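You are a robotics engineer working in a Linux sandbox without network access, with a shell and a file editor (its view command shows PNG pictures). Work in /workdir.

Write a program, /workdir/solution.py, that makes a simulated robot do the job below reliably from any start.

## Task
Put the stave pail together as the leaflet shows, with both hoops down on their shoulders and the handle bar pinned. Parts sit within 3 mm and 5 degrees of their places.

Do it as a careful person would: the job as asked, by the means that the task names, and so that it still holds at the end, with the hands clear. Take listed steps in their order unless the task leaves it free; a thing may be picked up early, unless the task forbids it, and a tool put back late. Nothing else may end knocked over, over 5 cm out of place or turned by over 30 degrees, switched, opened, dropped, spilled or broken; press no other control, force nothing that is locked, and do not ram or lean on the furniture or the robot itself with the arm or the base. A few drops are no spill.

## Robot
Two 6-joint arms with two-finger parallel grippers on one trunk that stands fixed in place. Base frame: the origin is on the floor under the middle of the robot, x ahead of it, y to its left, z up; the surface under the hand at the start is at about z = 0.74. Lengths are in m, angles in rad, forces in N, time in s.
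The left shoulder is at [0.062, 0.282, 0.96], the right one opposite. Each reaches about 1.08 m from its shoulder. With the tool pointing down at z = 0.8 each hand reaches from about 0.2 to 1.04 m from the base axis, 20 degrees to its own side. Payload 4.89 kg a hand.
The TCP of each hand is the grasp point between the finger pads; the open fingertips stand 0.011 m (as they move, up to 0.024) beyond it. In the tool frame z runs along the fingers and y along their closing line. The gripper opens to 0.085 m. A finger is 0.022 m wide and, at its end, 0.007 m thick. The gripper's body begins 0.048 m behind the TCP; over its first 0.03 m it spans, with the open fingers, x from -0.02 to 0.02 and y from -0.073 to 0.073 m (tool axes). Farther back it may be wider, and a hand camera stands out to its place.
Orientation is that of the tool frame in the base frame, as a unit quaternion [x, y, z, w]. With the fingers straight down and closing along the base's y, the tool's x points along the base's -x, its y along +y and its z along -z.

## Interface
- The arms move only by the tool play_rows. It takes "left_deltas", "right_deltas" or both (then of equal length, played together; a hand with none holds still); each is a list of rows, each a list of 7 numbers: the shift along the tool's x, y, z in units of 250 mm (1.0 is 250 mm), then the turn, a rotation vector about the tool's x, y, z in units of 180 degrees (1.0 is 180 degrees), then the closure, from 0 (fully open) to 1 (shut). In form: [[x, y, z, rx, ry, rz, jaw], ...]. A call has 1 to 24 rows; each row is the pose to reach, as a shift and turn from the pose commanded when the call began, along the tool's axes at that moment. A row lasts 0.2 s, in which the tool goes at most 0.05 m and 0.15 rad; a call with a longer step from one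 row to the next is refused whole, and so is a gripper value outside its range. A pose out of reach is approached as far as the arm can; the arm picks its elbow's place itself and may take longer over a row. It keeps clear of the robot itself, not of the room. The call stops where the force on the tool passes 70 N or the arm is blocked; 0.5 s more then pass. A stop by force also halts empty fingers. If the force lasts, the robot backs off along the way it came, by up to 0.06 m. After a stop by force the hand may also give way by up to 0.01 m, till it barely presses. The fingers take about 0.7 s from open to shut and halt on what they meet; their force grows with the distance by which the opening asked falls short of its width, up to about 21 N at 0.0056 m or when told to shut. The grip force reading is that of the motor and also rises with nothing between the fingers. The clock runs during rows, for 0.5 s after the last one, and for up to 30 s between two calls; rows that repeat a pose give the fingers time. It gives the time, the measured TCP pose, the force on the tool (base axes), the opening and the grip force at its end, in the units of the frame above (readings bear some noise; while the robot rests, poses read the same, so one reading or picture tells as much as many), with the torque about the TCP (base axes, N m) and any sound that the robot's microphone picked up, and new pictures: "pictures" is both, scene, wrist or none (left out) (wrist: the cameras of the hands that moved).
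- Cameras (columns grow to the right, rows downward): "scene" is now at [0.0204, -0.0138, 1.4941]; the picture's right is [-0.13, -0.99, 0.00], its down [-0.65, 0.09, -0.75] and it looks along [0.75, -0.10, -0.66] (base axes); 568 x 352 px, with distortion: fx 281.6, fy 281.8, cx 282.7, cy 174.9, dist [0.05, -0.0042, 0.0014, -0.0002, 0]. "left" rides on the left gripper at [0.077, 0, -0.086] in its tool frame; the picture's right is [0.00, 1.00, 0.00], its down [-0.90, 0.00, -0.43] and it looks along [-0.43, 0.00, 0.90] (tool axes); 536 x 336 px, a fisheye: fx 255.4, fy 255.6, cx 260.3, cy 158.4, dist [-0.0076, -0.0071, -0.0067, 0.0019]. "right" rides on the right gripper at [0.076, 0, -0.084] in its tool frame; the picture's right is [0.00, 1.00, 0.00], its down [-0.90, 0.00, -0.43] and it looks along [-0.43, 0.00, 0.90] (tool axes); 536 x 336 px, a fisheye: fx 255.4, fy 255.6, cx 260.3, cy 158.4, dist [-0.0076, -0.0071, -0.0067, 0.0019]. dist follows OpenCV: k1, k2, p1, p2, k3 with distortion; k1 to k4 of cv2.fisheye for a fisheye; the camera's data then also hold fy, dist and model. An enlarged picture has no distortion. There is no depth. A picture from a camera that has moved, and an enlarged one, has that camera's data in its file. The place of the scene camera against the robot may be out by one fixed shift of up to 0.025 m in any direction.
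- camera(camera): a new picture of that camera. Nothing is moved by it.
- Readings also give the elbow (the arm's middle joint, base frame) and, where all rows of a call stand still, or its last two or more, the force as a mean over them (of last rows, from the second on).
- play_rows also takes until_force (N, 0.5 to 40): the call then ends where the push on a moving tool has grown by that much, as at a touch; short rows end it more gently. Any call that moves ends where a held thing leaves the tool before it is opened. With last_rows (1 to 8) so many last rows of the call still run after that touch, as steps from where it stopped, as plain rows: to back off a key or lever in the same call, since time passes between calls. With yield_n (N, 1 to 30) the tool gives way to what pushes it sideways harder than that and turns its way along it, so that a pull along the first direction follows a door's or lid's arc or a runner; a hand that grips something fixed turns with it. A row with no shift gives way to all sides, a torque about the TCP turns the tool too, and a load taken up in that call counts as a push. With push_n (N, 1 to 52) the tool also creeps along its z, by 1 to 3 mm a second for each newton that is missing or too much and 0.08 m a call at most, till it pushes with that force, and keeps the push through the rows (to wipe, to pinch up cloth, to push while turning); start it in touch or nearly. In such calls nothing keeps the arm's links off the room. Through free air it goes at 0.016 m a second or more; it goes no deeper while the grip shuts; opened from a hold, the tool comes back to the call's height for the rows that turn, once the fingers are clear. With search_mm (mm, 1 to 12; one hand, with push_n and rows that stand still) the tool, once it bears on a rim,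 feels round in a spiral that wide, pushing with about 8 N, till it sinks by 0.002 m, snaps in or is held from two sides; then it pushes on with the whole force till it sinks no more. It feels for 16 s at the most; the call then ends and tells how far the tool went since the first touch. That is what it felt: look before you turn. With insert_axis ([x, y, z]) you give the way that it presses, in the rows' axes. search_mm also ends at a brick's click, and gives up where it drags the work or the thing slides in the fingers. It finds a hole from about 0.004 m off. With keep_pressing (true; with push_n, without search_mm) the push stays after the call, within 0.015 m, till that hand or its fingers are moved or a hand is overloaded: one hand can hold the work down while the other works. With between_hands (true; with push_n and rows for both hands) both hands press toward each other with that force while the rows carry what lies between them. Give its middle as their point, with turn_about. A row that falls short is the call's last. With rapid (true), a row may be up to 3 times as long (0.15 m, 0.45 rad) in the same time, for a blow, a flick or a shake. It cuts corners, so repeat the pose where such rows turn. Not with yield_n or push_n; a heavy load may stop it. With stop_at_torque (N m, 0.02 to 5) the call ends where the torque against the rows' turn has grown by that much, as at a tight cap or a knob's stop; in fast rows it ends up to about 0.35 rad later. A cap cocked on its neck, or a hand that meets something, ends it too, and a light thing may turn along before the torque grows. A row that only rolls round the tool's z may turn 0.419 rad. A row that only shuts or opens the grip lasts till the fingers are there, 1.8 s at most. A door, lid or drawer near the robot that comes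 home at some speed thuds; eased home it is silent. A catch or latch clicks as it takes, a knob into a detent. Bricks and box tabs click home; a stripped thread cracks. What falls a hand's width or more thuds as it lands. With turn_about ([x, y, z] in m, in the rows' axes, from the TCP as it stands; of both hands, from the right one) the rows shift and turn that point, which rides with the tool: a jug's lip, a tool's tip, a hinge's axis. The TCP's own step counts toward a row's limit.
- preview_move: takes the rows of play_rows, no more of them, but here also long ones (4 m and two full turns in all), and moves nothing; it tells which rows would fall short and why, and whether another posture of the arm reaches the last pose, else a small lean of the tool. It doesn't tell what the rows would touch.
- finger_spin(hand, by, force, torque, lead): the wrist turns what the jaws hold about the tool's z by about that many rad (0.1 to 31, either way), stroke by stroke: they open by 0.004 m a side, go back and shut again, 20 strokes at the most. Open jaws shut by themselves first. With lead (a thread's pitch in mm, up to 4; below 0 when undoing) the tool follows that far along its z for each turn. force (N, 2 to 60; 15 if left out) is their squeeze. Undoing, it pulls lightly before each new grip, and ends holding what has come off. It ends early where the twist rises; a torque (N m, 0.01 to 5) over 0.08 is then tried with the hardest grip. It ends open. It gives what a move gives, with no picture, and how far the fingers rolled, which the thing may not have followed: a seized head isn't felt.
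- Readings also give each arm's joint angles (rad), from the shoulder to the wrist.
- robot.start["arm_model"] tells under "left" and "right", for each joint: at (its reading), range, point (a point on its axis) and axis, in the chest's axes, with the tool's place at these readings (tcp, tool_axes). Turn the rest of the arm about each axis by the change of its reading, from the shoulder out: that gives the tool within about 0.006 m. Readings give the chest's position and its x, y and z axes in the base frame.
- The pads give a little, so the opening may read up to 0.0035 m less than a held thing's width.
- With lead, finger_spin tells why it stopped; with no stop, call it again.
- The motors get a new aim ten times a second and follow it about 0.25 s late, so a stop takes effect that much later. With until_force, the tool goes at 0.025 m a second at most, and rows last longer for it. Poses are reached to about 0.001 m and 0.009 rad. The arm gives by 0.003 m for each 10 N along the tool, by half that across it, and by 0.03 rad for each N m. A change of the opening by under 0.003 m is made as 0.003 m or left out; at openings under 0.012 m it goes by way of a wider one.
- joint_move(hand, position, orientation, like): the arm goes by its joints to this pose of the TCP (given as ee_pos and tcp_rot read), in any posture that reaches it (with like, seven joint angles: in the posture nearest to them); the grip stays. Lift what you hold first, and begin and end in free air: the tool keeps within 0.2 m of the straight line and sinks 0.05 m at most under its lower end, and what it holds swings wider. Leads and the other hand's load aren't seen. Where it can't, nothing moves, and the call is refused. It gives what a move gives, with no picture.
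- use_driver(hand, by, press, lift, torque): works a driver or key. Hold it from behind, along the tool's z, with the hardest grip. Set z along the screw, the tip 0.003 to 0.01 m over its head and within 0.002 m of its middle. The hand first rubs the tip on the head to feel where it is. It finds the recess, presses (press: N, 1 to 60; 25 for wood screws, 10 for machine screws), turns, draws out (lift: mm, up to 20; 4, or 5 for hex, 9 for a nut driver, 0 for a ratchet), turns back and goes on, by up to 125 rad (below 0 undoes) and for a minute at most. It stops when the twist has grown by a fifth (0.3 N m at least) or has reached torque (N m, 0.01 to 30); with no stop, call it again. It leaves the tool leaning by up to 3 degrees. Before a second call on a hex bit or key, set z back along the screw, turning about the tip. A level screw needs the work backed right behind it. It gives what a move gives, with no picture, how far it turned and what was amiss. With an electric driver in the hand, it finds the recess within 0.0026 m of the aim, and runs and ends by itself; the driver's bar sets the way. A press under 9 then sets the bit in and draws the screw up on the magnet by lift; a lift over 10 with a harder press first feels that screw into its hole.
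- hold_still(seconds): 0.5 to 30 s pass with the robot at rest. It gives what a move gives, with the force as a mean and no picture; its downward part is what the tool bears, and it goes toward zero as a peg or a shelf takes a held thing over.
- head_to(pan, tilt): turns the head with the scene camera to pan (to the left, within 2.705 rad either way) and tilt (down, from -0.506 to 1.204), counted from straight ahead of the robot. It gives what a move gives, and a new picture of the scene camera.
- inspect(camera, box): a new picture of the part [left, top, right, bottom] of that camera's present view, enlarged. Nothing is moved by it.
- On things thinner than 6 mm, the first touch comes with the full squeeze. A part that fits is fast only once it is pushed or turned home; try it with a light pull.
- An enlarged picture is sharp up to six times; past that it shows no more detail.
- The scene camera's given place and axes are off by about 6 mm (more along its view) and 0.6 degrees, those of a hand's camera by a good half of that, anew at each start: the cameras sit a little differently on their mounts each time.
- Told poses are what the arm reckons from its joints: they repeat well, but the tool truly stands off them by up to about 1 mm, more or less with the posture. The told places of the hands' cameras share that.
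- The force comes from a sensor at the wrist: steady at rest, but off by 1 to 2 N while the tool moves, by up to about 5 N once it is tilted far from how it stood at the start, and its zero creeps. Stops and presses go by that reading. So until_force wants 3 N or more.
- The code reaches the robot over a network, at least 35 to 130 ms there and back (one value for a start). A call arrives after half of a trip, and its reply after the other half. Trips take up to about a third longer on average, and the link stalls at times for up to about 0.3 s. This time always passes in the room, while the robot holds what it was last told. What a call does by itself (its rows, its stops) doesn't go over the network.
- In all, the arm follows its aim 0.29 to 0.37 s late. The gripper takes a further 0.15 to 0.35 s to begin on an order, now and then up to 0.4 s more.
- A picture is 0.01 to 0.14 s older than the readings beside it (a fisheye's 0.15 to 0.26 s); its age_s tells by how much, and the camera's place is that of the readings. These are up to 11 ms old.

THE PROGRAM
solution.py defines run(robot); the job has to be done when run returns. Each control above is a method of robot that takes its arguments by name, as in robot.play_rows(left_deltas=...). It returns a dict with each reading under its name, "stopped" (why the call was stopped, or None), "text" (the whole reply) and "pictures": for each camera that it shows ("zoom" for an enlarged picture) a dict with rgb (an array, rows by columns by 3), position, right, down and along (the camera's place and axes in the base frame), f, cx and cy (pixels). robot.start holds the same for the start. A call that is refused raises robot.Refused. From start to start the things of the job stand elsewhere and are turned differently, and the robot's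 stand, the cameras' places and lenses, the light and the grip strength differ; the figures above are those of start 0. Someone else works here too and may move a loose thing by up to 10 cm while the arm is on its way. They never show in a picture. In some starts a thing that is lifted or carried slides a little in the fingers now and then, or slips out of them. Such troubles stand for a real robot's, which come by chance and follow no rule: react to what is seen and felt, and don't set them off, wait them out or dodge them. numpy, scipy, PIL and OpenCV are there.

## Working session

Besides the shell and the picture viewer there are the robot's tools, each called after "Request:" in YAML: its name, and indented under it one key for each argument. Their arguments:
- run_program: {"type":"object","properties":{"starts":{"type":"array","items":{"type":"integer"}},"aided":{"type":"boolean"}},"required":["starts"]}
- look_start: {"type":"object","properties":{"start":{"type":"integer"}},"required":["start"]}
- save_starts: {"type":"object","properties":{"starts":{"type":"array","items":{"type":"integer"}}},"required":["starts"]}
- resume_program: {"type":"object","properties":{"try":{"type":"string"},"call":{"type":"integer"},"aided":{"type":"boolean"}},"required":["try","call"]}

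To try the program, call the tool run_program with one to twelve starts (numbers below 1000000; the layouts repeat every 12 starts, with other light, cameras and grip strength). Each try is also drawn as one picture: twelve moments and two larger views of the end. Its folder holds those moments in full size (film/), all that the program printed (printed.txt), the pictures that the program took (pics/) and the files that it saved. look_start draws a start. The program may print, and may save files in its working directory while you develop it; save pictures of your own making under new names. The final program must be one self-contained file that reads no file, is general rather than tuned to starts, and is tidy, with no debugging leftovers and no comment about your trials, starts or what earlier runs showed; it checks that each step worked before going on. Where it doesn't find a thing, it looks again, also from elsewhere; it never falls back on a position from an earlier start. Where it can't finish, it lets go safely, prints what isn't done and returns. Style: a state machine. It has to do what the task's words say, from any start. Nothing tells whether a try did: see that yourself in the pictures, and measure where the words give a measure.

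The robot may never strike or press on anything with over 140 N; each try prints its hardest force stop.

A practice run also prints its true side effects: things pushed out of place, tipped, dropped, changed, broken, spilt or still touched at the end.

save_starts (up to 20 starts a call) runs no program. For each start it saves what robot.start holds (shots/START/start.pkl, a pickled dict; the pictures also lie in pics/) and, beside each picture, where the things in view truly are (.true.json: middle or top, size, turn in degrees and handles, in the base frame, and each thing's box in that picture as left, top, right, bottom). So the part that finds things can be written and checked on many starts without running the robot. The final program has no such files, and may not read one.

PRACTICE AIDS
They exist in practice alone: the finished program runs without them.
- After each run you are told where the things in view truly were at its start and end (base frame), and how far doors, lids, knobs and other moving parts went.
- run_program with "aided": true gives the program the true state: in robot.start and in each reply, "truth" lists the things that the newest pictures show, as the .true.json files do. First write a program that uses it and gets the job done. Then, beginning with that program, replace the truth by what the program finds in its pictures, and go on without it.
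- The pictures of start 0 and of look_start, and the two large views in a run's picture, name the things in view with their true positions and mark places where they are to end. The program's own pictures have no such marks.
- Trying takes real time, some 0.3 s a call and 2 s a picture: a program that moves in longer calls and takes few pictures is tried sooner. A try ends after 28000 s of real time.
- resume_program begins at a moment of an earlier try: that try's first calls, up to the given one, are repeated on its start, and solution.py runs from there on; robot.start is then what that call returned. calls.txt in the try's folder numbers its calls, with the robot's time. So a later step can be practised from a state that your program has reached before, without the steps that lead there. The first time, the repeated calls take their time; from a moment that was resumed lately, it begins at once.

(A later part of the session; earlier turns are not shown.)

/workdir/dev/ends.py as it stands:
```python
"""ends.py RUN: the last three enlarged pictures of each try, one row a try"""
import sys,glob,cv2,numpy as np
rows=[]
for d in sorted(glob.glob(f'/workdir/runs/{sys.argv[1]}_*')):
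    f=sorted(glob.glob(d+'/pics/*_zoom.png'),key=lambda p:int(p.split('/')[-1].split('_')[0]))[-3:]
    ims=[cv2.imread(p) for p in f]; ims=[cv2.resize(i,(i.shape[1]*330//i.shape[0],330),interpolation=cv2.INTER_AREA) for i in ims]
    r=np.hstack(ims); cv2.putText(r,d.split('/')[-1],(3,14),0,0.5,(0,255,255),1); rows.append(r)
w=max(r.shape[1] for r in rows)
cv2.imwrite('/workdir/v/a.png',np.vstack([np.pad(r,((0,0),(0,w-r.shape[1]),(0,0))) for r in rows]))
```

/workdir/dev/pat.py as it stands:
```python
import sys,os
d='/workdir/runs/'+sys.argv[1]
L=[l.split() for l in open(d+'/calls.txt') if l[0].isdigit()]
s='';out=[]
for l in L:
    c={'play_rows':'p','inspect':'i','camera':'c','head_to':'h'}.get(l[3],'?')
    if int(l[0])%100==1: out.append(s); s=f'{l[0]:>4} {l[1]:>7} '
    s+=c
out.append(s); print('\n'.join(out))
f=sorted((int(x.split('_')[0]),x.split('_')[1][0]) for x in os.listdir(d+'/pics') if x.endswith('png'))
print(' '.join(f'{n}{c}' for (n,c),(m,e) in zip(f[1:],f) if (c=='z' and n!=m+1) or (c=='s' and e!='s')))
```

View /workdir/v/a.png

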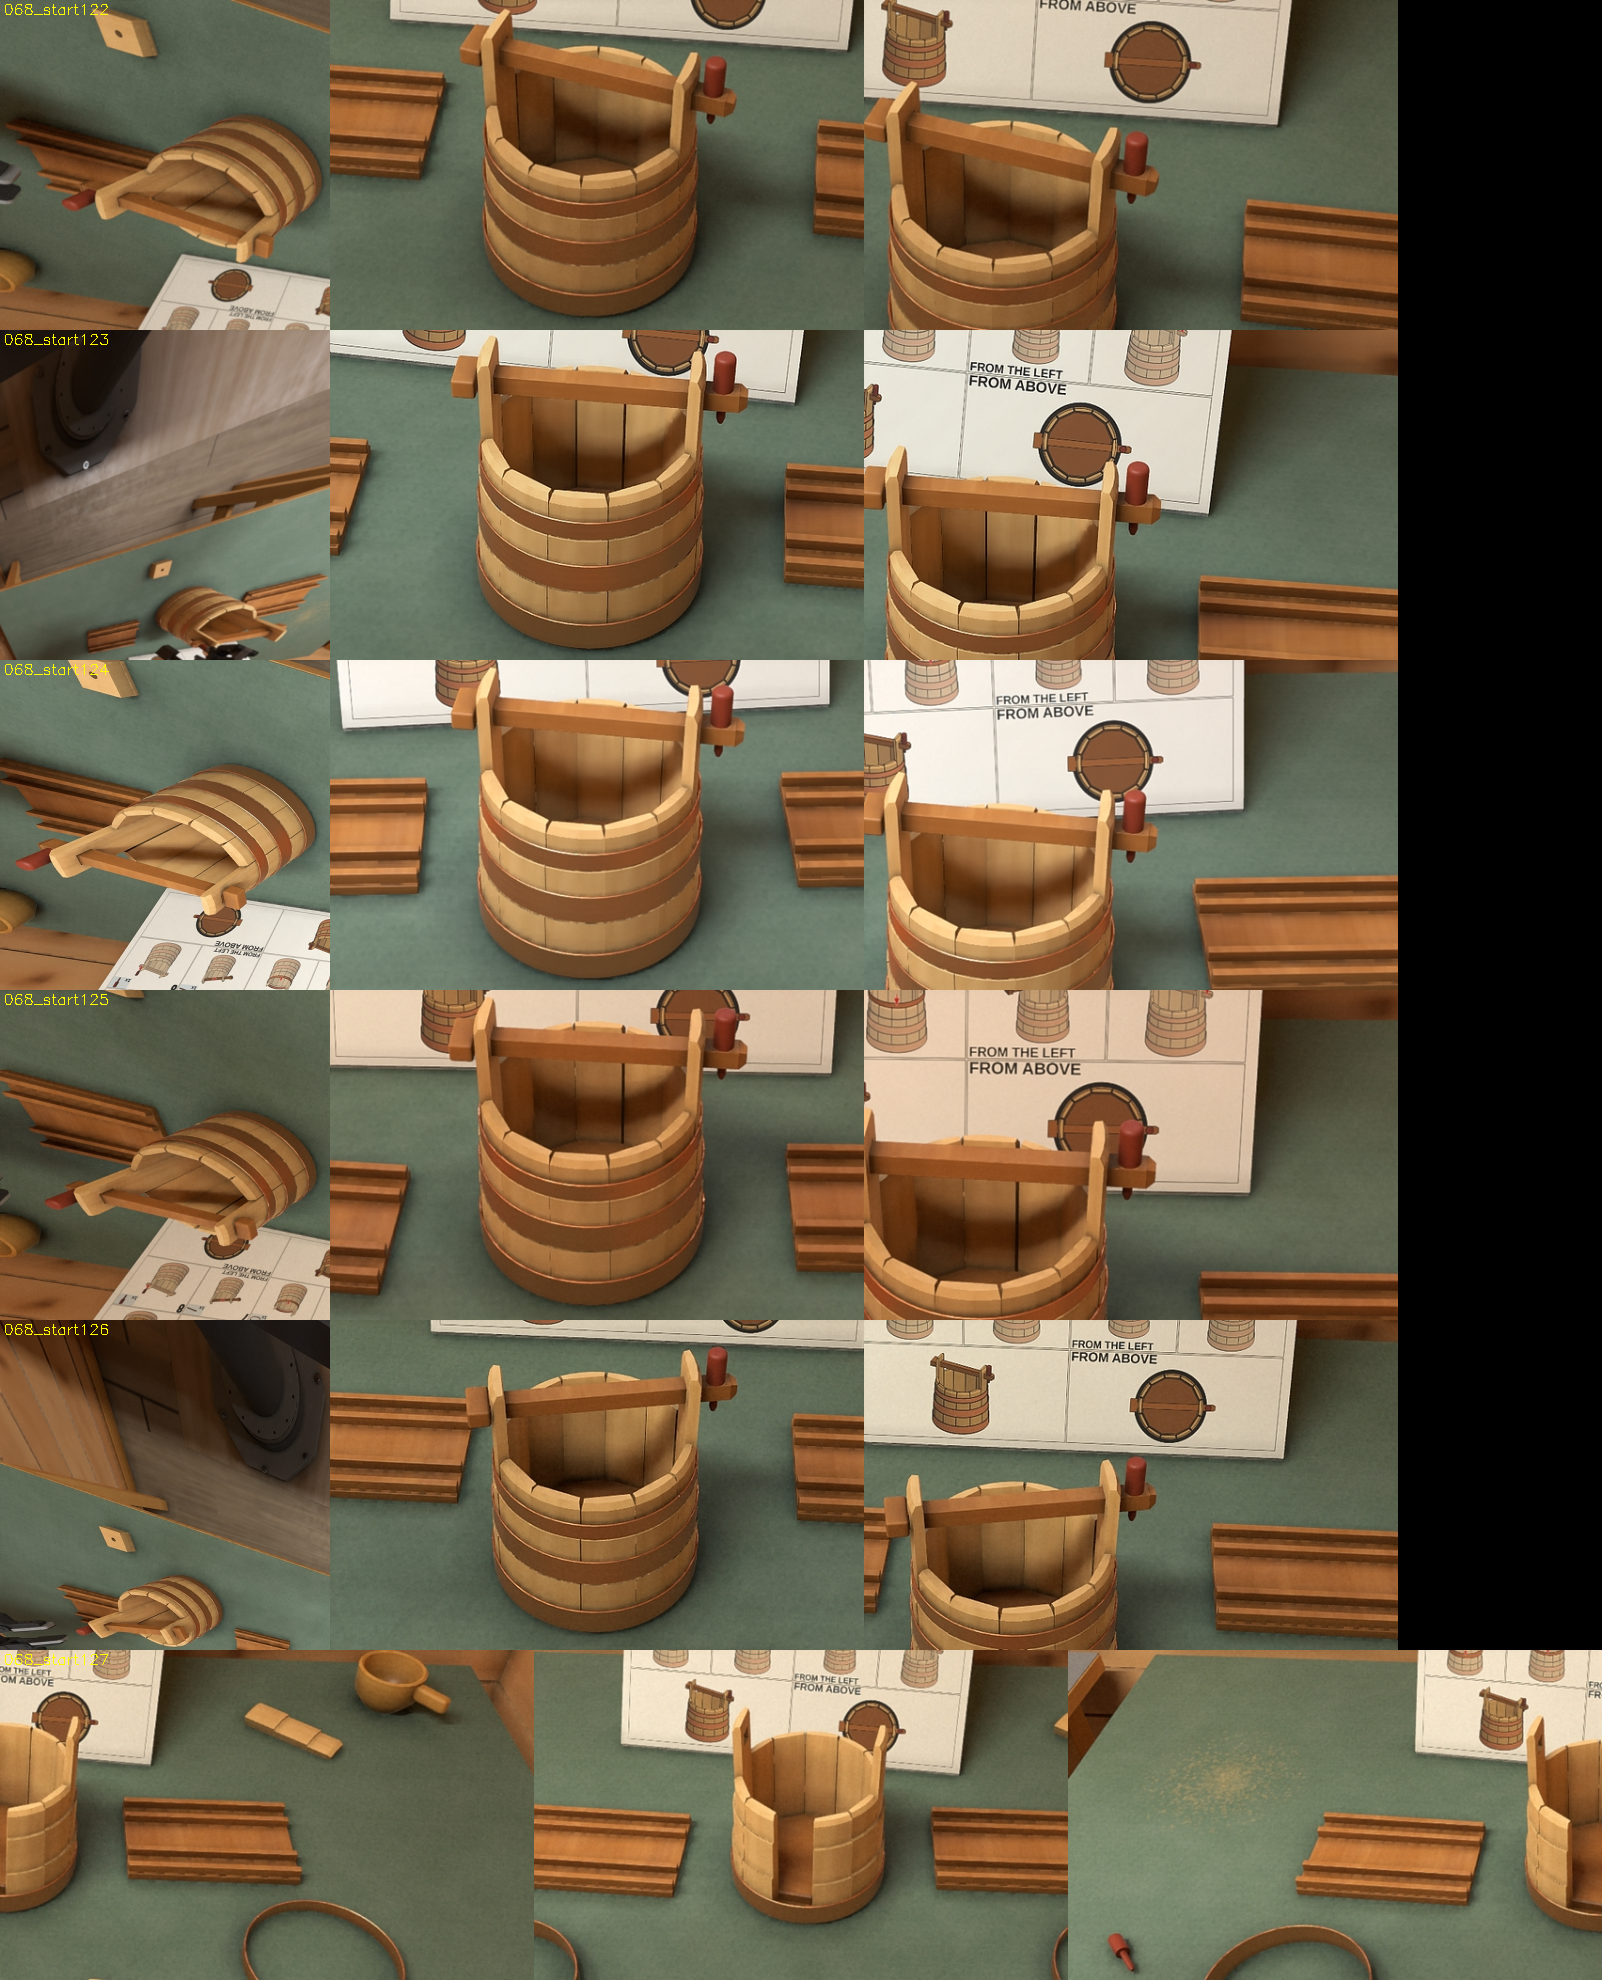

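Request:
run_program:
  starts: [128,129,130,131,132,133]

```text
start 128: the program ran to its end; ended at 907 s after 595 calls; force stops 0; side effects: none; picture: runs/070_start128/film.png
truly, at the start (base frame, m): pail bottom middle [0.674, 0.075, 0.754], turned -87.0 degrees; short stave middle [0.78, -0.002, 0.748], turned 5.0 degrees; short stave middle [0.85, 0.005, 0.8], turned -142.0 degrees; short stave middle [0.768, -0.117, 0.809], turned 27.0 degrees; long stave middle [0.89, -0.144, 0.829], turned 15.0 degrees; short stave middle [0.927, -0.23, 0.8], turned -105.0 degrees; short stave middle [0.652, -0.084, 0.8], turned -107.0 degrees; short stave middle [0.87, 0.18, 0.8], turned -74.0 degrees; short stave middle [0.814, 0.092, 0.8], turned -11.0 degrees; short stave middle [0.887, 0.309, 0.8], turned -83.0 degrees; long stave middle [0.775, 0.509, 0.746], turned 114.0 degrees; short stave middle [0.844, 0.462, 0.8], turned 49.0 degrees; short stave middle [0.636, 0.23, 0.8], turned 150.0 degrees; wide hoop middle [0.59, 0.41, 0.752], turned -145.0 degrees; narrow hoop middle [0.586, -0.306, 0.747], turned -30.0 degrees; handle bar middle [0.538, 0.171, 0.747], turned 84.0 degrees
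truly, at the end (base frame, m): pail bottom middle [0.674, 0.075, 0.754], turned -87.0 degrees; short stave middle [0.603, 0.07, 0.814], turned -86.0 degrees; short stave middle [0.634, 0.135, 0.814], turned -146.0 degrees; short stave middle [0.714, 0.016, 0.814], turned 34.0 degrees; long stave middle [0.679, 0.003, 0.843], turned 3.0 degrees; short stave middle [0.614, 0.036, 0.814], turned -57.0 degrees; short stave middle [0.61, 0.107, 0.814], turned -116.0 degrees; short stave middle [0.642, 0.011, 0.814], turned -27.0 degrees; short stave middle [0.733, 0.116, 0.814], turned 124.0 degrees; short stave middle [0.746, 0.08, 0.814], turned 95.0 degrees; long stave middle [0.669, 0.147, 0.843], turned -176.0 degrees; short stave middle [0.739, 0.044, 0.814], turned 65.0 degrees; short stave middle [0.705, 0.14, 0.814], turned 154.0 degrees; wide hoop middle [0.675, 0.075, 0.808], turned 158.0 degrees; narrow hoop middle [0.675, 0.075, 0.85], turned 69.0 degrees; handle bar middle [0.675, 0.069, 0.909], turned -85.0 degrees
Once more: the long stave has shifted in the hand
carry: stopped in row 9 (right hand): the held thing left the tool; the commanded pose is now the measured one
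Once more: the handle bar has shifted in the hand
The pail is together.

start 129: the program ran to its end; ended at 780 s after 529 calls; force stops 0; side effects: none; picture: runs/070_start129/film.png
truly, at the start (base frame, m): pail bottom middle [0.76, 0.07, 0.754], turned -90.0 degrees; short stave middle [0.923, -0.296, 0.8], turned 152.0 degrees; short stave middle [0.889, -0.352, 0.8], turned -81.0 degrees; short stave middle [0.663, -0.088, 0.8], turned 12.0 degrees; long stave middle [0.913, -0.172, 0.757], turned -102.0 degrees; short stave middle [0.679, -0.153, 0.8], turned 136.0 degrees; short stave middle [0.921, 0.007, 0.8], turned 5.0 degrees; short stave middle [0.87, 0.374, 0.809], turned 60.0 degrees; short stave middle [0.972, 0.453, 0.8], turned 48.0 degrees; short stave middle [0.863, 0.191, 0.8], turned 34.0 degrees; long stave middle [0.97, 0.383, 0.754], turned -35.0 degrees; short stave middle [0.936, 0.081, 0.8], turned -94.0 degrees; short stave middle [0.911, 0.135, 0.8], turned 23.0 degrees; wide hoop middle [0.658, 0.413, 0.752], turned -160.0 degrees; narrow hoop middle [0.647, -0.294, 0.747], turned -84.0 degrees; handle bar middle [0.598, 0.12, 0.747], turned 88.0 degrees
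truly, at the end (base frame, m): pail bottom middle [0.76, 0.07, 0.754], turned -90.0 degrees; short stave middle [0.724, 0.132, 0.814], turned -150.0 degrees; short stave middle [0.698, 0.105, 0.814], turned -121.0 degrees; short stave middle [0.796, 0.008, 0.814], turned 30.0 degrees; long stave middle [0.76, 0.142, 0.843], turned -180.0 degrees; short stave middle [0.822, 0.034, 0.814], turned 60.0 degrees; short stave middle [0.698, 0.034, 0.814], turned -59.0 degrees; short stave middle [0.796, 0.132, 0.814], turned 150.0 degrees; short stave middle [0.725, 0.007, 0.814], turned -29.0 degrees; short stave middle [0.822, 0.106, 0.814], turned 120.0 degrees; long stave middle [0.761, -0.003, 0.843], turned 0.0 degrees; short stave middle [0.688, 0.07, 0.814], turned -89.0 degrees; short stave middle [0.832, 0.07, 0.814], turned 92.0 degrees; wide hoop middle [0.76, 0.07, 0.808], turned 141.0 degrees; narrow hoop middle [0.76, 0.07, 0.85], turned -131.0 degrees; handle bar middle [0.76, 0.065, 0.909], turned -89.0 degrees
Once more: the stave is not down in the groove
Once more: the stave is not down in the groove
Once more: the short stave has shifted in the hand
The pail is together.

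start 130: the program ran to its end; ended at 710 s after 493 calls; force stops 0; side effects: none; picture: runs/070_start130/film.png
truly, at the start (base frame, m): pail bottom middle [0.689, 0.017, 0.754], turned -92.0 degrees; short stave middle [0.515, -0.171, 0.8], turned 173.0 degrees; short stave middle [0.846, -0.074, 0.8], turned 134.0 degrees; short stave middle [0.626, -0.144, 0.8], turned -139.0 degrees; long stave middle [0.891, -0.195, 0.755], turned -139.0 degrees; short stave middle [0.878, -0.003, 0.8], turned -44.0 degrees; short stave middle [0.831, -0.351, 0.8], turned -1.0 degrees; short stave middle [0.908, 0.351, 0.8], turned 24.0 degrees; short stave middle [0.858, 0.421, 0.8], turned 76.0 degrees; short stave middle [0.883, 0.294, 0.8], turned -20.0 degrees; long stave middle [0.874, 0.073, 0.829], turned 54.0 degrees; short stave middle [0.875, 0.186, 0.8], turned -102.0 degrees; short stave middle [0.813, 0.122, 0.8], turned 8.0 degrees; wide hoop middle [0.579, 0.304, 0.752], turned -4.0 degrees; narrow hoop middle [0.578, -0.296, 0.747], turned 176.0 degrees; handle bar middle [0.527, 0.04, 0.747], turned -112.0 degrees
truly, at the end (base frame, m): pail bottom middle [0.689, 0.017, 0.754], turned -92.0 degrees; short stave middle [0.728, 0.077, 0.814], turned 147.0 degrees; short stave middle [0.628, 0.055, 0.814], turned -124.0 degrees; short stave middle [0.656, 0.08, 0.814], turned -153.0 degrees; long stave middle [0.693, 0.089, 0.843], turned 178.0 degrees; short stave middle [0.652, -0.044, 0.814], turned -32.0 degrees; short stave middle [0.724, -0.046, 0.814], turned 27.0 degrees; short stave middle [0.761, 0.014, 0.814], turned 88.0 degrees; short stave middle [0.625, -0.016, 0.814], turned -63.0 degrees; short stave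 middle [0.751, -0.021, 0.814], turned 58.0 degrees; long stave middle [0.687, -0.056, 0.843], turned -2.0 degrees; short stave middle [0.617, 0.02, 0.814], turned -93.0 degrees; short stave middle [0.753, 0.05, 0.814], turned 118.0 degrees; wide hoop middle [0.689, 0.016, 0.808], turned -80.0 degrees; narrow hoop middle [0.689, 0.016, 0.85], turned -129.0 degrees; handle bar middle [0.69, 0.011, 0.909], turned -92.0 degrees
The pail is together.

start 131: the program ran to its end; ended at 1120 s after 724 calls; force stops 0; side effects: none; picture: runs/070_start131/film.png
truly, at the start (base frame, m): pail bottom middle [0.71, 0.07, 0.754], turned -90.0 degrees; short stave middle [0.901, -0.254, 0.8], turned -168.0 degrees; short stave middle [0.865, -0.047, 0.8], turned -125.0 degrees; short stave middle [0.734, -0.288, 0.8], turned 96.0 degrees; long stave middle [0.658, -0.31, 0.753], turned -180.0 degrees; short stave middle [0.569, 0.112, 0.8], turned 161.0 degrees; short stave middle [0.861, 0.135, 0.8], turned 148.0 degrees; short stave middle [0.767, 0.193, 0.8], turned -67.0 degrees; short stave middle [0.839, 0.07, 0.8], turned 163.0 degrees; short stave middle [0.81, 0.433, 0.8], turned -118.0 degrees; long stave middle [0.872, 0.378, 0.746], turned 5.0 degrees; short stave middle [0.559, 0.162, 0.8], turned 132.0 degrees; short stave middle [0.708, 0.44, 0.8], turned -137.0 degrees; wide hoop middle [0.548, 0.393, 0.752], turned -49.0 degrees; narrow hoop middle [0.592, -0.19, 0.747], turned -90.0 degrees; handle bar middle [0.474, -0.112, 0.747], turned 91.0 degrees
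truly, at the end (base frame, m): pail bottom middle [0.71, 0.07, 0.754], turned -90.0 degrees; short stave middle [0.673, 0.132, 0.814], turned -151.0 degrees; short stave middle [0.648, 0.034, 0.814], turned -60.0 degrees; short stave middle [0.647, 0.105, 0.814], turned -119.0 degrees; long stave middle [0.71, 0.142, 0.843], turned 180.0 degrees; short stave middle [0.745, 0.132, 0.814], turned 150.0 degrees; short stave middle [0.773, 0.105, 0.814], turned 119.0 degrees; short stave middle [0.674, 0.008, 0.814], turned -30.0 degrees; short stave middle [0.746, 0.007, 0.814], turned 30.0 degrees; short stave middle [0.782, 0.069, 0.814], turned 89.0 degrees; long stave middle [0.71, -0.002, 0.843], turned 0.0 degrees; short stave middle [0.772, 0.034, 0.814], turned 59.0 degrees; short stave middle [0.638, 0.069, 0.814], turned -89.0 degrees; wide hoop middle [0.711, 0.071, 0.808], turned -95.0 degrees; narrow hoop middle [0.711, 0.07, 0.849], turned -46.0 degrees; handle bar middle [0.71, 0.064, 0.909], turned -90.0 degrees
carry: stopped in row 5 (left hand): the held thing left the tool; the commanded pose is now the measured one
Once more: the short stave has shifted in the hand
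carry: stopped in row 20 (right hand): the held thing left the tool; the commanded pose is now the measured one
Once more: the short stave has shifted in the hand
Once more: the handle bar has shifted in the hand
The pail is together.

start 132: the program ran to its end; ended at 2972 s after 1713 calls; force stops 0; side effects: none; picture: runs/070_start132/film.png
truly, at the start (base frame, m): pail bottom middle [0.66, 0.02, 0.754], turned -90.0 degrees; short stave middle [0.796, -0.153, 0.753], turned 1.0 degrees; short stave middle [0.624, -0.158, 0.8], turned -65.0 degrees; short stave middle [0.722, -0.298, 0.809], turned -59.0 degrees; long stave middle [0.845, -0.19, 0.746], turned -171.0 degrees; short stave middle [0.884, -0.072, 0.79], turned -71.0 degrees; short stave middle [0.808, -0.384, 0.8], turned 139.0 degrees; short stave middle [0.818, 0.128, 0.8], turned -122.0 degrees; short stave middle [0.823, 0.213, 0.8], turned 32.0 degrees; short stave middle [0.471, 0.234, 0.8], turned 58.0 degrees; long stave middle [0.793, 0.071, 0.829], turned 26.0 degrees; short stave middle [0.541, -0.077, 0.8], turned -48.0 degrees; short stave middle [0.75, 0.393, 0.8], turned -50.0 degrees; wide hoop middle [0.553, 0.364, 0.752], turned 100.0 degrees; narrow hoop middle [0.545, -0.332, 0.747], turned 112.0 degrees; handle bar middle [0.535, 0.163, 0.747], turned 5.0 degrees
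truly, at the end (base frame, m): pail bottom middle [0.66, 0.02, 0.754], turned -90.0 degrees; short stave middle [0.588, 0.021, 0.814], turned -91.0 degrees; short stave middle [0.722, -0.016, 0.814], turned 60.0 degrees; short stave middle [0.598, -0.017, 0.814], turned -59.0 degrees; long stave middle [0.662, 0.092, 0.843], turned 179.0 degrees; short stave middle [0.598, 0.057, 0.814], turned -121.0 degrees; short stave middle [0.722, 0.055, 0.814], turned 120.0 degrees; short stave middle [0.697, 0.082, 0.814], turned 150.0 degrees; short stave middle [0.732, 0.02, 0.814], turned 90.0 degrees; short stave middle [0.625, 0.082, 0.814], turned -151.0 degrees; long stave middle [0.66, -0.053, 0.843], turned 0.0 degrees; short stave middle [0.696, -0.042, 0.814], turned 31.0 degrees; short stave middle [0.625, -0.042, 0.814], turned -29.0 degrees; wide hoop middle [0.66, 0.02, 0.808], turned 41.0 degrees; narrow hoop middle [0.661, 0.02, 0.849], turned 81.0 degrees; handle bar middle [0.661, 0.014, 0.909], turned -91.0 degrees
drag: the fingers do not come down on the handle bar
carry: stopped in row 6 (right hand): the held thing left the tool; the commanded pose is now the measured one
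Once more: the short stave has shifted in the hand
Once more: the short stave has shifted in the hand
The pail is together.

start 133: the program ran to its end; ended at 1298 s after 796 calls; force stops 0; side effects: none; picture: runs/070_start133/film.png
truly, at the start (base frame, m): pail bottom middle [0.835, 0.038, 0.754], turned -87.0 degrees; short stave middle [0.98, -0.344, 0.8], turned 7.0 degrees; short stave middle [0.786, -0.147, 0.8], turned 152.0 degrees; short stave middle [0.705, 0.041, 0.8], turned -84.0 degrees; long stave middle [0.719, -0.133, 0.829], turned 22.0 degrees; short stave middle [0.588, 0.105, 0.8], turned -80.0 degrees; short stave middle [1.043, -0.244, 0.8], turned 80.0 degrees; short stave middle [0.957, 0.424, 0.8], turned -86.0 degrees; short stave middle [0.699, 0.123, 0.8], turned -156.0 degrees; short stave middle [0.886, 0.413, 0.8], turned -33.0 degrees; long stave middle [0.764, 0.195, 0.761], turned 116.0 degrees; short stave middle [0.968, -0.105, 0.8], turned -128.0 degrees; short stave middle [0.696, -0.055, 0.8], turned 150.0 degrees; wide hoop middle [0.656, 0.303, 0.752], turned 79.0 degrees; narrow hoop middle [0.673, -0.284, 0.747], turned 178.0 degrees; handle bar middle [0.639, 0.071, 0.747], turned -91.0 degrees
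truly, at the end (base frame, m): pail bottom middle [0.782, 0.035, 0.754], turned -79.0 degrees; short stave middle [0.85, 0.01, 0.814], turned 70.0 degrees; short stave middle [0.735, 0.089, 0.814], turned -139.0 degrees; short stave middle [0.712, 0.021, 0.814], turned -79.0 degrees; long stave middle [0.796, -0.037, 0.843], turned 10.0 degrees; short stave middle [0.853, 0.047, 0.814], turned 100.0 degrees; short stave middle [0.728, -0.012, 0.814], turned -49.0 degrees; short stave middle [0.759, -0.033, 0.814], turned -19.0 degrees; short stave middle [0.837, 0.081, 0.814], turned 131.0 degrees; short stave middle [0.829, -0.021, 0.814], turned 40.0 degrees; long stave middle [0.769, 0.106, 0.843], turned -169.0 degrees; short stave middle [0.715, 0.058, 0.814], turned -110.0 degrees; short stave middle [0.806, 0.103, 0.814], turned 161.0 degrees; wide hoop middle [0.783, 0.035, 0.808], turned 45.0 degrees; narrow hoop middle [0.783, 0.035, 0.85], turned 156.0 degrees; handle bar middle [0.783, 0.03, 0.909], turned -79.0 degrees
Once more: the short stave has shifted in the hand
carry: stopped in row 6 (left hand): the held thing left the tool; the commanded pose is now the measured one
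Once more: the short stave has shifted in the hand
pick: stopped in row 4 (left hand): the held thing left the tool; the commanded pose is now the measured one
pick: the fingers did not close on the short stave
hand_over: stopped in row 8 (right hand): the held thing left the tool; the commanded pose is now the measured one
The pail is together.
```

```bash
cd /workdir; python dev/pat.py 070_start132 | head -19 | cut -c1-120; python dev/ends.py 070
```

```text
   1     1.1 hcppcpcpcpcpcpcpcpcpcpcppcpcpcppcpcpcpcpcpcpcpcpcpcppcpcpcpphciiipppiiipppppppcpcpcpcpcpcpcpcpcpcppc
 101   176.8 pcpcppcpcpcpcpcpcpcpcpcpcppcpcpcpphciiippiiippppiiipppppppiippiiippppiiipiiippppiiippiiippppiiippiii
 201   341.3 ppppppiiipiiippppiiippiiippppiippppppcpcpcpcpcpcpcpcpcpcppcpcpcppcpcpcpcpcpcpcpcpcpcppcpcpcpphciiiii
 301   511.9 ippiiippppiiipiiipiiippppiiippiiippppiiipiiippppiiippiippppiipiiippppiiippiiippppiiippiiippppiiippii
 401   644.4 ippppiiipiiippppiiippiiippppiipiiippppiiippiiippppiiippiiippppiiipppiippppiippiiippppppiiipiiippppii
 501   787.7 ippiiippppiiippiiippppppiiippiiipiiippppiiipppiiippppppppcpcpcpcpcpcpcpcpcpcppcpcpcppcpcpcpcpcpcpcpc
 601   948.1 pcpcppcpcpcpphciiippiiippppiiipppiiippppppiiipiiippppiiippiiippppiiipiiippiiipppiiippiiippppiipiiipp
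 701  1124.8 iiipppiiipppiiippppppppcpcpcpcpcpcpcpcpcpcppcpcpcppcpcpcpcpcpcpcpcpcpcppcpcpcpphciiiiiipppiiippppppp
 801  1305.0 pcpcpcpcpcpcpcpcpcpcppcpcpcppcpcpcpcpcpcpcpcpcpcppcpcpcpphciiiiiipppiiippppppppcpcpcpcpcpcpcpcpcpcpp
 901  1481.5 cpcpcppcpcpcpcpcpcpcpcpcpcppcpcpcpphciiiiiippiiippppppcpcpcpcpcpcpcpcpcpcppcpcpcppcpcpcpcpcpcpcpcpcp
1001  1655.5 cppcpcpcpphciiipppiiippppppppcpcpcpcpcpcpcpcpcpcppcpcpcppcpcpcpcpcpcpcpcpcpcppcpcpcpphciiipppiiipppp
1101  1865.3 ppppcpcpcpcpcpcpcpcpcpcppcpcpcppcpcpcpcpcpcpcpcpcpcppcpcpcpphciiipppiiippppppppcpcpcpcpcpcpcpcpcpcpp
1201  2043.7 cpcpcppcpcpcpcpcpcpcpcpcpcppcpcpcpphciiipppiiippppppppcpcpcpcpcpcpcpcpcpcppcpcpcppcpcpcpcpcpcpcpcpcp
1301  2218.6 cppcpcpcpphciiipppiiippppppppcpcpcpcpcpcpcpcpcpcppcpcpcppcpcpcpcpcpcpcpcpcpcppcpcpcpphciiipppiiipppp
1401  2431.0 ppppcpcpcpcpcpcpcpcpcpcppcpcpcppcpcpcpcpcpcpcpcpcpcppcpcpcpphciiiiiippiiippppppcpcpcpcpcpcpcpcpcpcpp
1501  2609.5 cpcpcppcpcpcpcpcpcpcpcpcpcppcpcpcpphciiiiiipppiiippppppppcpcpcpcpcpcpcpcpcpcppcpcpcppcpcpcpcpcpcpcpc
1601  2782.2 pcpcppcpcpcphciiiiiipiiippppiiippiiippppppiiipiiippiiipppppiiippppiiipppppiiippiippppiippiiippiiippi
1701  2956.5 iippiiippiipp
```

View /workdir/runs/070_start132/film.png

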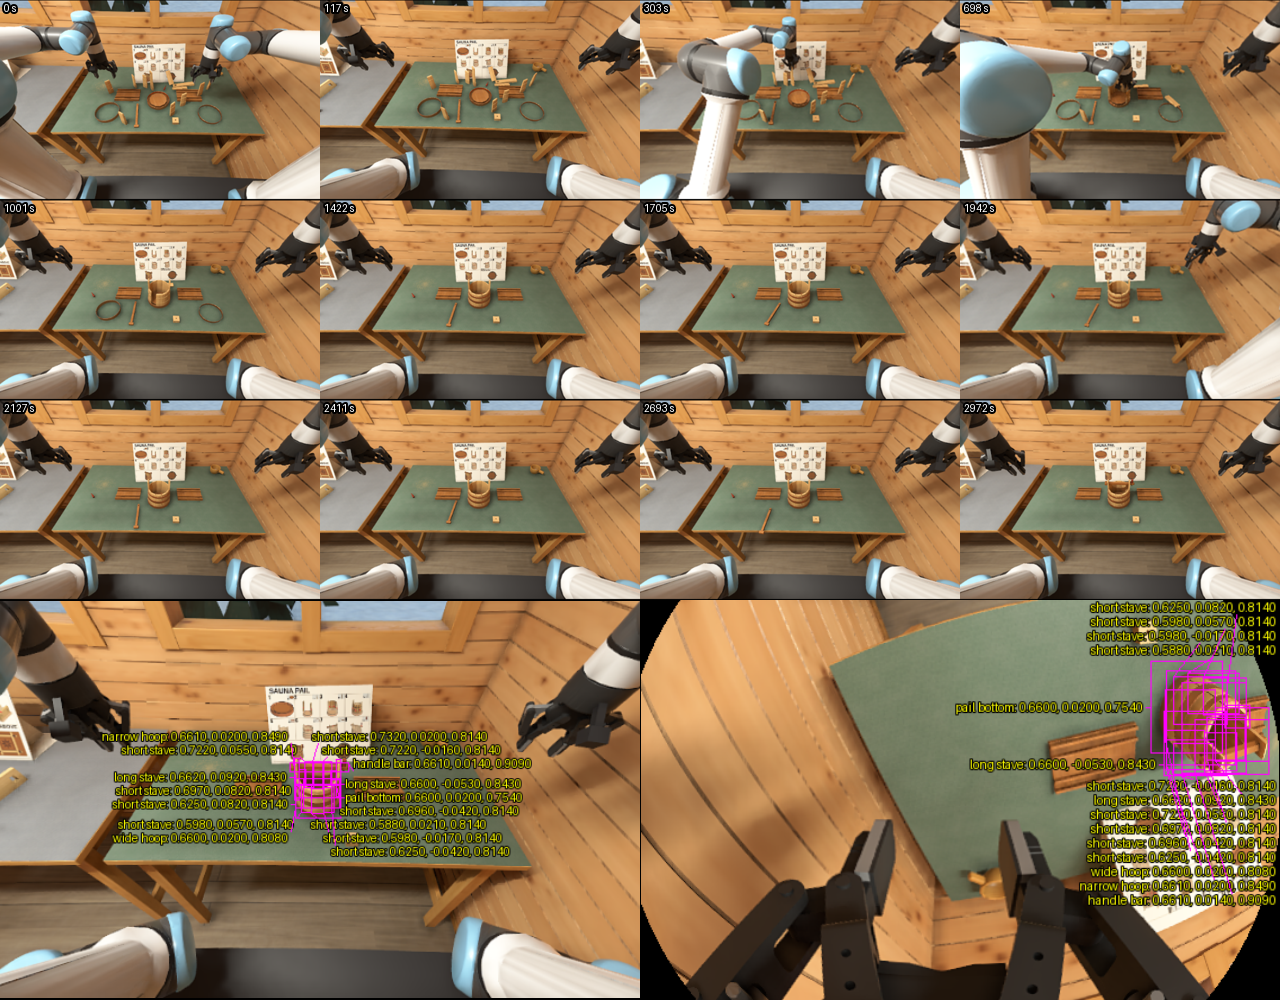

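```bash
cd /workdir && sed -n 1,330p src/g_find.py
```

```text
from f_grasp import *  # dev

# ----------------------------------------------------- finding what is there

class Grid:
    """Square cells over a rectangle of the table, into which pictures are swept at a chosen height."""

    def __init__(self, rectangle, step):
        self.low, self.step = rectangle[0], step
        blocks = np.ceil((rectangle[1] - rectangle[0]) / step / 8).astype(int)
        self.size = tuple(8 * blocks)
        self.coarse = self.points(8 * np.moveaxis(np.indices(blocks + 2), 0, -1) - 4.5, 0.0)

    def points(self, cells, z):
        xy = self.low + self.step * np.asarray(cells)
        return np.concatenate([xy, z + 0 * xy[..., :1]], -1)

    def cells(self, pts):
        cells = np.round((pts[..., :2] - self.low) / self.step).astype(int)
        return tuple(np.clip(cells, 0, np.subtract(self.size, 1)).T)

    def pixels(self, view, z):
        return cv2.resize(view.project(self.coarse + z * EZ).astype(np.float32), None, fx=8, fy=8)[8:-8, 8:-8]

    def sweep(self, view, image, z):
        return cv2.remap(image, self.pixels(view, z), None, cv2.INTER_LINEAR)


def find_table(views, z):
    """The rectangle of the green top, as its least and greatest x and y."""
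    grid = Grid(np.array([[0.2, -1.0], [1.5, 1.0]]), 5 * MM)
    green = sum(grid.sweep(v, np.minimum(colours(v)[..., TABLE], unmasked(v)), z) / 255 for v in views)
    seen = sum(grid.sweep(v, unmasked(v), z) / 255 for v in views)
    top = cv2.morphologyEx((green > 0.3 * seen + 0.1).astype(np.uint8), cv2.MORPH_OPEN, np.ones((5, 5)))
    labels, _ = ndimage.label(cv2.dilate(top, np.ones((9, 9))))
    cells = np.argwhere((labels == np.bincount(labels[top > 0], minlength=2).argmax()) & (top > 0))
    if len(cells) < 8000:
        raise Trouble("the table is not in sight")
    return grid.points(np.percentile(cells, [0.1, 99.9], axis=0), z)[:, :2]


@cached
def edge_image(view):
    """Per pixel, in 127ths: how clearly an edge runs there, as a vector at twice the angle of its normal."""
    channels = contrast(view).astype(np.float32) / 128
    gx, gy = cv2.Sobel(channels, -1, 1, 0), cv2.Sobel(channels, -1, 0, 1)
    xx, yy, xy = (gx * gx).sum(2), (gy * gy).sum(2), (gx * gy).sum(2)
    size = np.sqrt(xx + yy) + 1e-3
    clear = ramp(size, 0.7, 3) * ramp(size / cv2.dilate(size, np.ones((3, 3))), 0.55, 0.9)
    return (127 * cv2.merge([xx - yy, 2 * xy]) * (clear / size ** 2)[..., None]).astype(np.int8)


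class Layer:
    """The level edges and a tint on which the views agree, within a range of heights."""

    def __init__(self, grid, views, heights, known, tint):
        self.grid = grid
        sums = np.zeros((len(heights),) + grid.size + (4,), np.float32)
        for view in views:
            free = cv2.erode(unmasked(view) * (1 - silhouette(view, known)), np.ones((5, 5))) / np.float32(255)
            image = np.dstack([edge_image(view) / np.float32(127), tint(colours(view)) / np.float32(255), free])
            image[..., :3] *= free[..., None]
            along = np.gradient(grid.pixels(view, heights[0]), axis=0).view(np.complex64)
            back = np.conj(along / (np.abs(along) + 1e-9)) ** 2
            for total, z in zip(sums, heights):
                swept = grid.sweep(view, image, z)
                swept.view(np.complex64)[..., :1] *= back
                total += swept
        sums /= sums[..., 3:] + 2
        best = np.hypot(sums[..., 0], sums[..., 1]).argmax(0)
        self.edges = np.take_along_axis(sums, best[None, ..., None], 0)[0, ..., :2].copy()
        self.height = np.asarray(heights)[best]
        self.tint = sums[..., 2].max(0)

    def matches(self, outline, turns, count, tinted=False):
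        """Where an outline, given as a closed line of points, lies on the edges: (merit, flat pose), best first."""
        step = self.grid.step
        reach = math.ceil(np.linalg.norm(outline, axis=1).max() / step) + 1
        ends = np.vstack([outline, outline[:1]]) @ [1, 1j] / step
        sides = [np.linspace(a, b, math.ceil(2 * abs(b - a)), endpoint=False) for a, b in zip(ends, ends[1:])]
        line = np.concatenate(sides)
        along = np.conj(np.gradient(line))
        edges = np.pad(self.edges, ((reach, reach), (reach, reach), (0, 0)))
        merit, angle = np.zeros(self.grid.size), np.zeros(self.grid.size)
        for turn in turns:
            spin = np.exp(1j * turn)
            cells = np.round((line * spin).view(float).reshape(-1, 2)).astype(int) + reach
            template = np.zeros((2 * reach + 1,) * 2 + (2,), np.float32)
            normals = -(along / np.abs(along) / spin) ** 2 / len(line)
            np.add.at(template, tuple(cells.T), normals.view(float).reshape(-1, 2))
            found = cv2.matchTemplate(edges, template, cv2.TM_CCORR)
            if tinted:
                inside = cv2.fillConvexPoly(np.zeros(template.shape[:2], np.float32), cv2.convexHull(cells[:, ::-1]), 1)
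                found *= 0.15 + 0.85 * cv2.filter2D(self.tint, -1, inside / inside.sum())
            angle[found > merit] = turn
            merit = np.maximum(merit, found)
        peaks = np.argwhere((merit == ndimage.maximum_filter(merit, 11)) & (merit > 0.04))
        peaks = sorted(map(tuple, peaks), key=lambda cell: -merit[cell])[:count]
        return [(merit[cell], pose(self.grid.points(cell, 0.0), rot(angle[cell] * EZ))) for cell in peaks]

    def level(self, flat, outline):
        """The height of the edges under an outline."""
        cells = self.grid.cells(apply(flat, layers(*[(outline * [t, 1], 0) for t in np.linspace(0.1, 0.9, 9)])))
        return np.average(self.height[cells], weights=(self.edges[cells] ** 2).sum(1) + 1e-6)


def rectangle(length, width):
    return np.array([[-1, -1], [1, -1], [1, 1], [-1, 1]]) * [length / 2, width / 2]


def pale(classes):
    return classes[..., PALE]


def pine(classes):
    return np.minimum(classes[..., WOOD], classes[..., PALE])


def paper(classes):
    return 255 - np.maximum(classes[..., WOOD], classes[..., TABLE])


def red(classes):
    return classes[..., RED]


def nearest_views(thing, views, count=10):
    showing = [v for v in views if sample(unmasked(v), v.project(thing.middle[None]))[0] > 250]
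    return sorted(showing, key=lambda v: np.linalg.norm(v.pose[:3, 3] - thing.middle))[:count]


def core(thing):
    """Points well inside a thing that is all of one piece."""
    shape = thing.shape
    return apply(thing.T, shape.middle + 0.6 * (shape.sparse[::3] - shape.middle))


def crown(stave):
    """Points inside the top of a stave."""
    heights = STAVE_LENGTH[stave.kind] - np.array([5, 9, 13]) * MM
    return apply(stave.T, cuboid(np.linspace(-11, 11, 5) * MM, (5 * MM,), heights))


def share(points, views, colour, screens=()):
    """How much of what lies at the points shows this class of colour, where the screens don't hide it."""
    pixels = [(v, v.project(points)[~hidden_by(screens, v.pose[:3, 3], points, 3 * MM)]) for v in views]
    shown = [sample(colours(v), px)[sample(unmasked(v), px) > 250, colour] for v, px in pixels if len(px)]
    return np.concatenate(shown + [[0]]).mean() / 255


def bare(hoop, views):
    """How much pale wood shows where the hoop's wall would face a camera."""
    radius, height = HOOPS[hoop.kind]
    wall = apply(hoop.T, layers((polygon(radius, 36), height / 2)))
    facing = [wall[(unit(wall - hoop.middle) * unit(v.pose[:3, 3] - wall)).sum(1) > 0.3] for v in views]
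    return np.mean([share(points, [v], PALE) for points, v in zip(facing, views) if len(points)] or [0])


def clashes(thing, others):
    close = [o for o in others if np.linalg.norm(o.middle - thing.middle) < o.shape.radius + thing.shape.radius]
    return any((o.shape.depths(apply(inv(o.T), core(thing))).min(1) < 0).mean() > 0.15 for o in close)


def turned_over(thing):
    """The thing in the poses that look much like its own."""
    about_middle = lambda turn: thing.T @ pose(thing.shape.middle, rot(turn)) @ pose(-thing.shape.middle)
    if thing.kind in STAVE_LENGTH:
        return [thing.at(about_middle(math.pi * axis)) for axis in (EX, EY, EZ)]
    if thing.kind == "bottom":
        return [thing.at(about_middle(side * FACET / 3 * EZ)) for side in (1, -1)]
    if thing.kind in HOOPS:
        return [thing.at(shifted(about_middle(0.1 * heading(a)), 8 * MM * EZ)) for a in degrees(0, 120)]
    return []


COUNTS = {"bottom": 1, "wide": 1, "narrow": 1, "short": 10, "long": 2, "bar": 1, "pin": 1,
          "rack": 2, "block": 1, "leaflet": 1}
FAINT, SEEN, SURE, CERTAIN = 0.25, 0.4, 0.52, 0.6
LONG_SLOTS, FAR_SLOTS, NEAR_SLOTS = (0, 6), (7, 8, 9, 10, 11), (1, 2, 3, 4, 5)


def stave_place(bottom, slot):
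    return bottom.T @ turned(slot * FACET * EZ) @ pose([0, APOTHEM + 0.4 * MM, FLOOR])


def freedom(world, thing):
    """How a thing may differ from its pose. One that rests on the table is put exactly there and can only slide."""
    stave = thing.kind in STAVE_LENGTH
    if thing.kind == "pin" and abs(thing.T[2, 2]) < 0.15:
        level = frame(thing.T[:3, 2] * [1, 1, 0], EZ)
    elif stave and thing.T[2, 1] > math.cos(0.015):
        level = laid_flat(world, thing)[:3, :3]
    elif tilt_of(thing.T) < 0.015:
        level = rot(yaw_of(thing.T) * EZ)
    else:
        return FREE
    thing.T = centred(thing.kind, thing.middle, level).T
    height = thing.skin[:, 2].min() - (world.ground(thing.middle) if stave else world.table_z)
    if height > 4 * MM:
        return UPRIGHT
    thing.T = shifted(thing.T, -height * EZ)
    return FLAT


def right_way_round(world, thing, views, others):
    """The likeliest of the poses that look much alike; one that rests flat is likelier than one that doesn't."""
    guesses = [thing.at(thing.T)] + turned_over(thing)
    guesses += [g.at(laid_flat(world, g)) for g in guesses if g.kind in STAVE_LENGTH and g.T[2, 1] > 0.92]
    if thing.kind in HOOPS and 0.99 < abs(thing.T[2, 2]) < 1:
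        guesses.append(thing.at(laid_flat(world, thing)))

    def merit(guess):
        spread = freedom(world, guess)
        fit(guess, views, others, COARSE[1:], spread)
        sunk = max(0.0, world.table_z - 1.5 * MM - guess.skin[:, 2].min())
        return likeness(guess, views, others) - 15 * sunk + 0.05 * (spread == FLAT)

    return max(guesses, key=merit)


def hoop_on(bottom, kind, views, others):
    """The best fit of a hoop that has caught at any height on the staves."""
    guesses = [Thing(kind, shifted(bottom.T, z * EZ)) for z in np.arange(HOOP_Z[kind], STAVE_TOP + 7 * MM, 7 * MM)]
    return max(guesses, key=lambda guess: fit(guess, views, others, COARSE, (0.002, 0.002, 0.01, 0.1, 0.1, 1e-6)))


class Survey:
    """Brings the world up to date with a set of views. The things in `joined` can only move as one."""

    def __init__(self, world, views, joined=()):
        self.world, self.views, self.joined = world, views, list(joined)
        self.grid = Grid(world.table + [[0.005, 0.05], [-0.04, -0.05]], 2.5 * MM)

    def update(self):
        for step in (self.find_pail, self.drop_gone, self.find_furniture, self.calibrate, self.find_standing_staves,
                     self.calibrate, self.find_rings, self.find_leaning_hoops, self.drop_unseated,
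                     self.find_lying_staves, self.find_small_things, self.find_pin, self.find_leaning_staves,
                     self.find_seated_staves, self.calibrate, self.review, self.note_clutter):
            step()

    def unknowns(self):
        joined = [t for t in self.joined if t in self.world.things]
        loose = [Unknown([t], freedom(self.world, t)) for t in self.world.things if t not in joined]
        return loose + [Unknown(joined, FLAT)] if joined else loose

    def share(self, thing, colour):
        return share(core(thing), nearest_views(thing, self.views), colour)

    def crown_share(self, stave):
        fallen = [hoop for hoop in self.world.of_kind(*HOOPS) if hoop not in self.joined]
        return share(crown(stave), nearest_views(stave, self.views), PALE, fallen)

    def is_there(self, thing):
        judge(thing, outlines(thing, nearest_views(thing, self.views), self.world.things))
        if thing.kind in STAVE_LENGTH and thing in self.joined:
            return True
        least = SURE if thing.kind in SLENDER and thing not in self.joined else FAINT
        return thing.visible < 60 or thing.score > least

    def find_pail(self):
        """If the joined things are not where they were, look for them as one wherever a rim shows."""
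        def guess(T):
            group = [t.at(T @ inv(self.joined[0].T) @ t.T) for t in self.joined]
            adjust([Unknown(group, FLAT)], nearest_views(group[0], self.views, 6), reaches=COARSE)
            return group

        if len(self.joined) > 1:
            start = self.joined[0].T
            groups = [guess(start)]
            if borne_out(groups[0]) < SEEN:
                rims = self.layer(range(5, 30, 5), (), paper).matches(polygon(RIM - MM, 48), [0], 30)
                places = [pose([*T[:2, 3], start[2, 3]], start[:3, :3]) for _, T in rims]
                places = [T for T in places if gap(T, start)[0] < 0.13][:3]
                groups += [guess(T @ turned(yaw * EZ)) for T in places for yaw in degrees(0, 8, 16, 24)]
            best = max(groups, key=borne_out)
            for thing, found in zip(self.joined, best if borne_out(best) > SEEN else ()):
                thing.T = found.T

    def drop_gone(self):
        self.calibrate()
        self.world.things = list(filter(self.is_there, self.world.things))

    def drop_unseated(self):
        """The staves of the pail are told by their colour, once the hoops that may hide them are known."""
        for stave in self.world.of_kind(*STAVE_LENGTH):
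            if stave in self.joined and stave.visible >= 60 and self.crown_share(stave) < 0.65:
                self.world.things.remove(stave)

    def missing(self, *kinds):
        return sum(COUNTS[kind] - len(self.world.of_kind(kind)) for kind in kinds)

    def wanted(self, *kinds):
        """How many more of these kinds are looked for: the missing ones, and better finds for the doubtful ones."""
        doubtful = [t for t in self.world.of_kind(*kinds) if t.score < CERTAIN and t not in self.joined]
        return self.missing(*kinds) + len(doubtful)

    def layer(self, heights, known, tint):
        return Layer(self.grid, self.views, self.world.table_z + np.array(heights) * MM, known, tint)

    def standing(self, kind, flat, height=0.0):
        return Thing(kind, shifted(flat, (self.world.table_z + height) * EZ))

    def best(self, guesses, spread=FREE, reaches=COARSE):
        """Fit each guess to the pictures and give the one that they bear out best."""
        views = nearest_views(guesses[0], self.views)
        for guess in guesses:
            fit(guess, views, self.world.things, reaches, spread)
        return max(guesses, key=lambda guess: guess.score)

    def right_way_round(self, thing):
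        return right_way_round(self.world, thing, nearest_views(thing, self.views), self.world.things)

    def admit(self, finds, least=SEEN):
        things = self.world.things
        for thing in sorted(finds, key=lambda t: -t.score - t.shape.radius * 3):
            if thing.score > least and self.wanted(thing.kind) and not clashes(thing, things):
                things.append(thing)
                if self.missing(thing.kind) < 0:
                    things.remove(min(set(self.world.of_kind(thing.kind)) - set(self.joined), key=lambda t: t.score))

    def admit_hoop(self, hoop):
        """The other hoop and the staves' shoulders have much the same edges, and must not pass for it."""
        apart = all(np.linalg.norm(hoop.middle - other.middle) > 0.012 for other in self.world.of_kind(*HOOPS))
        if apart and self.missing(hoop.kind) and hoop.score > SEEN and bare(hoop, self.views) < 0.6:
            self.world.things.append(hoop)

    def find_furniture(self):
        layer = self.layer(range(5, 30, 5), self.world.things, paper)
        front = rectangle(0.04, LEAFLET[0]) + [0.02, 0]
        found = layer.matches(front, np.radians(range(-40, 41, 2)), 3 * self.missing("leaflet"), True)
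```

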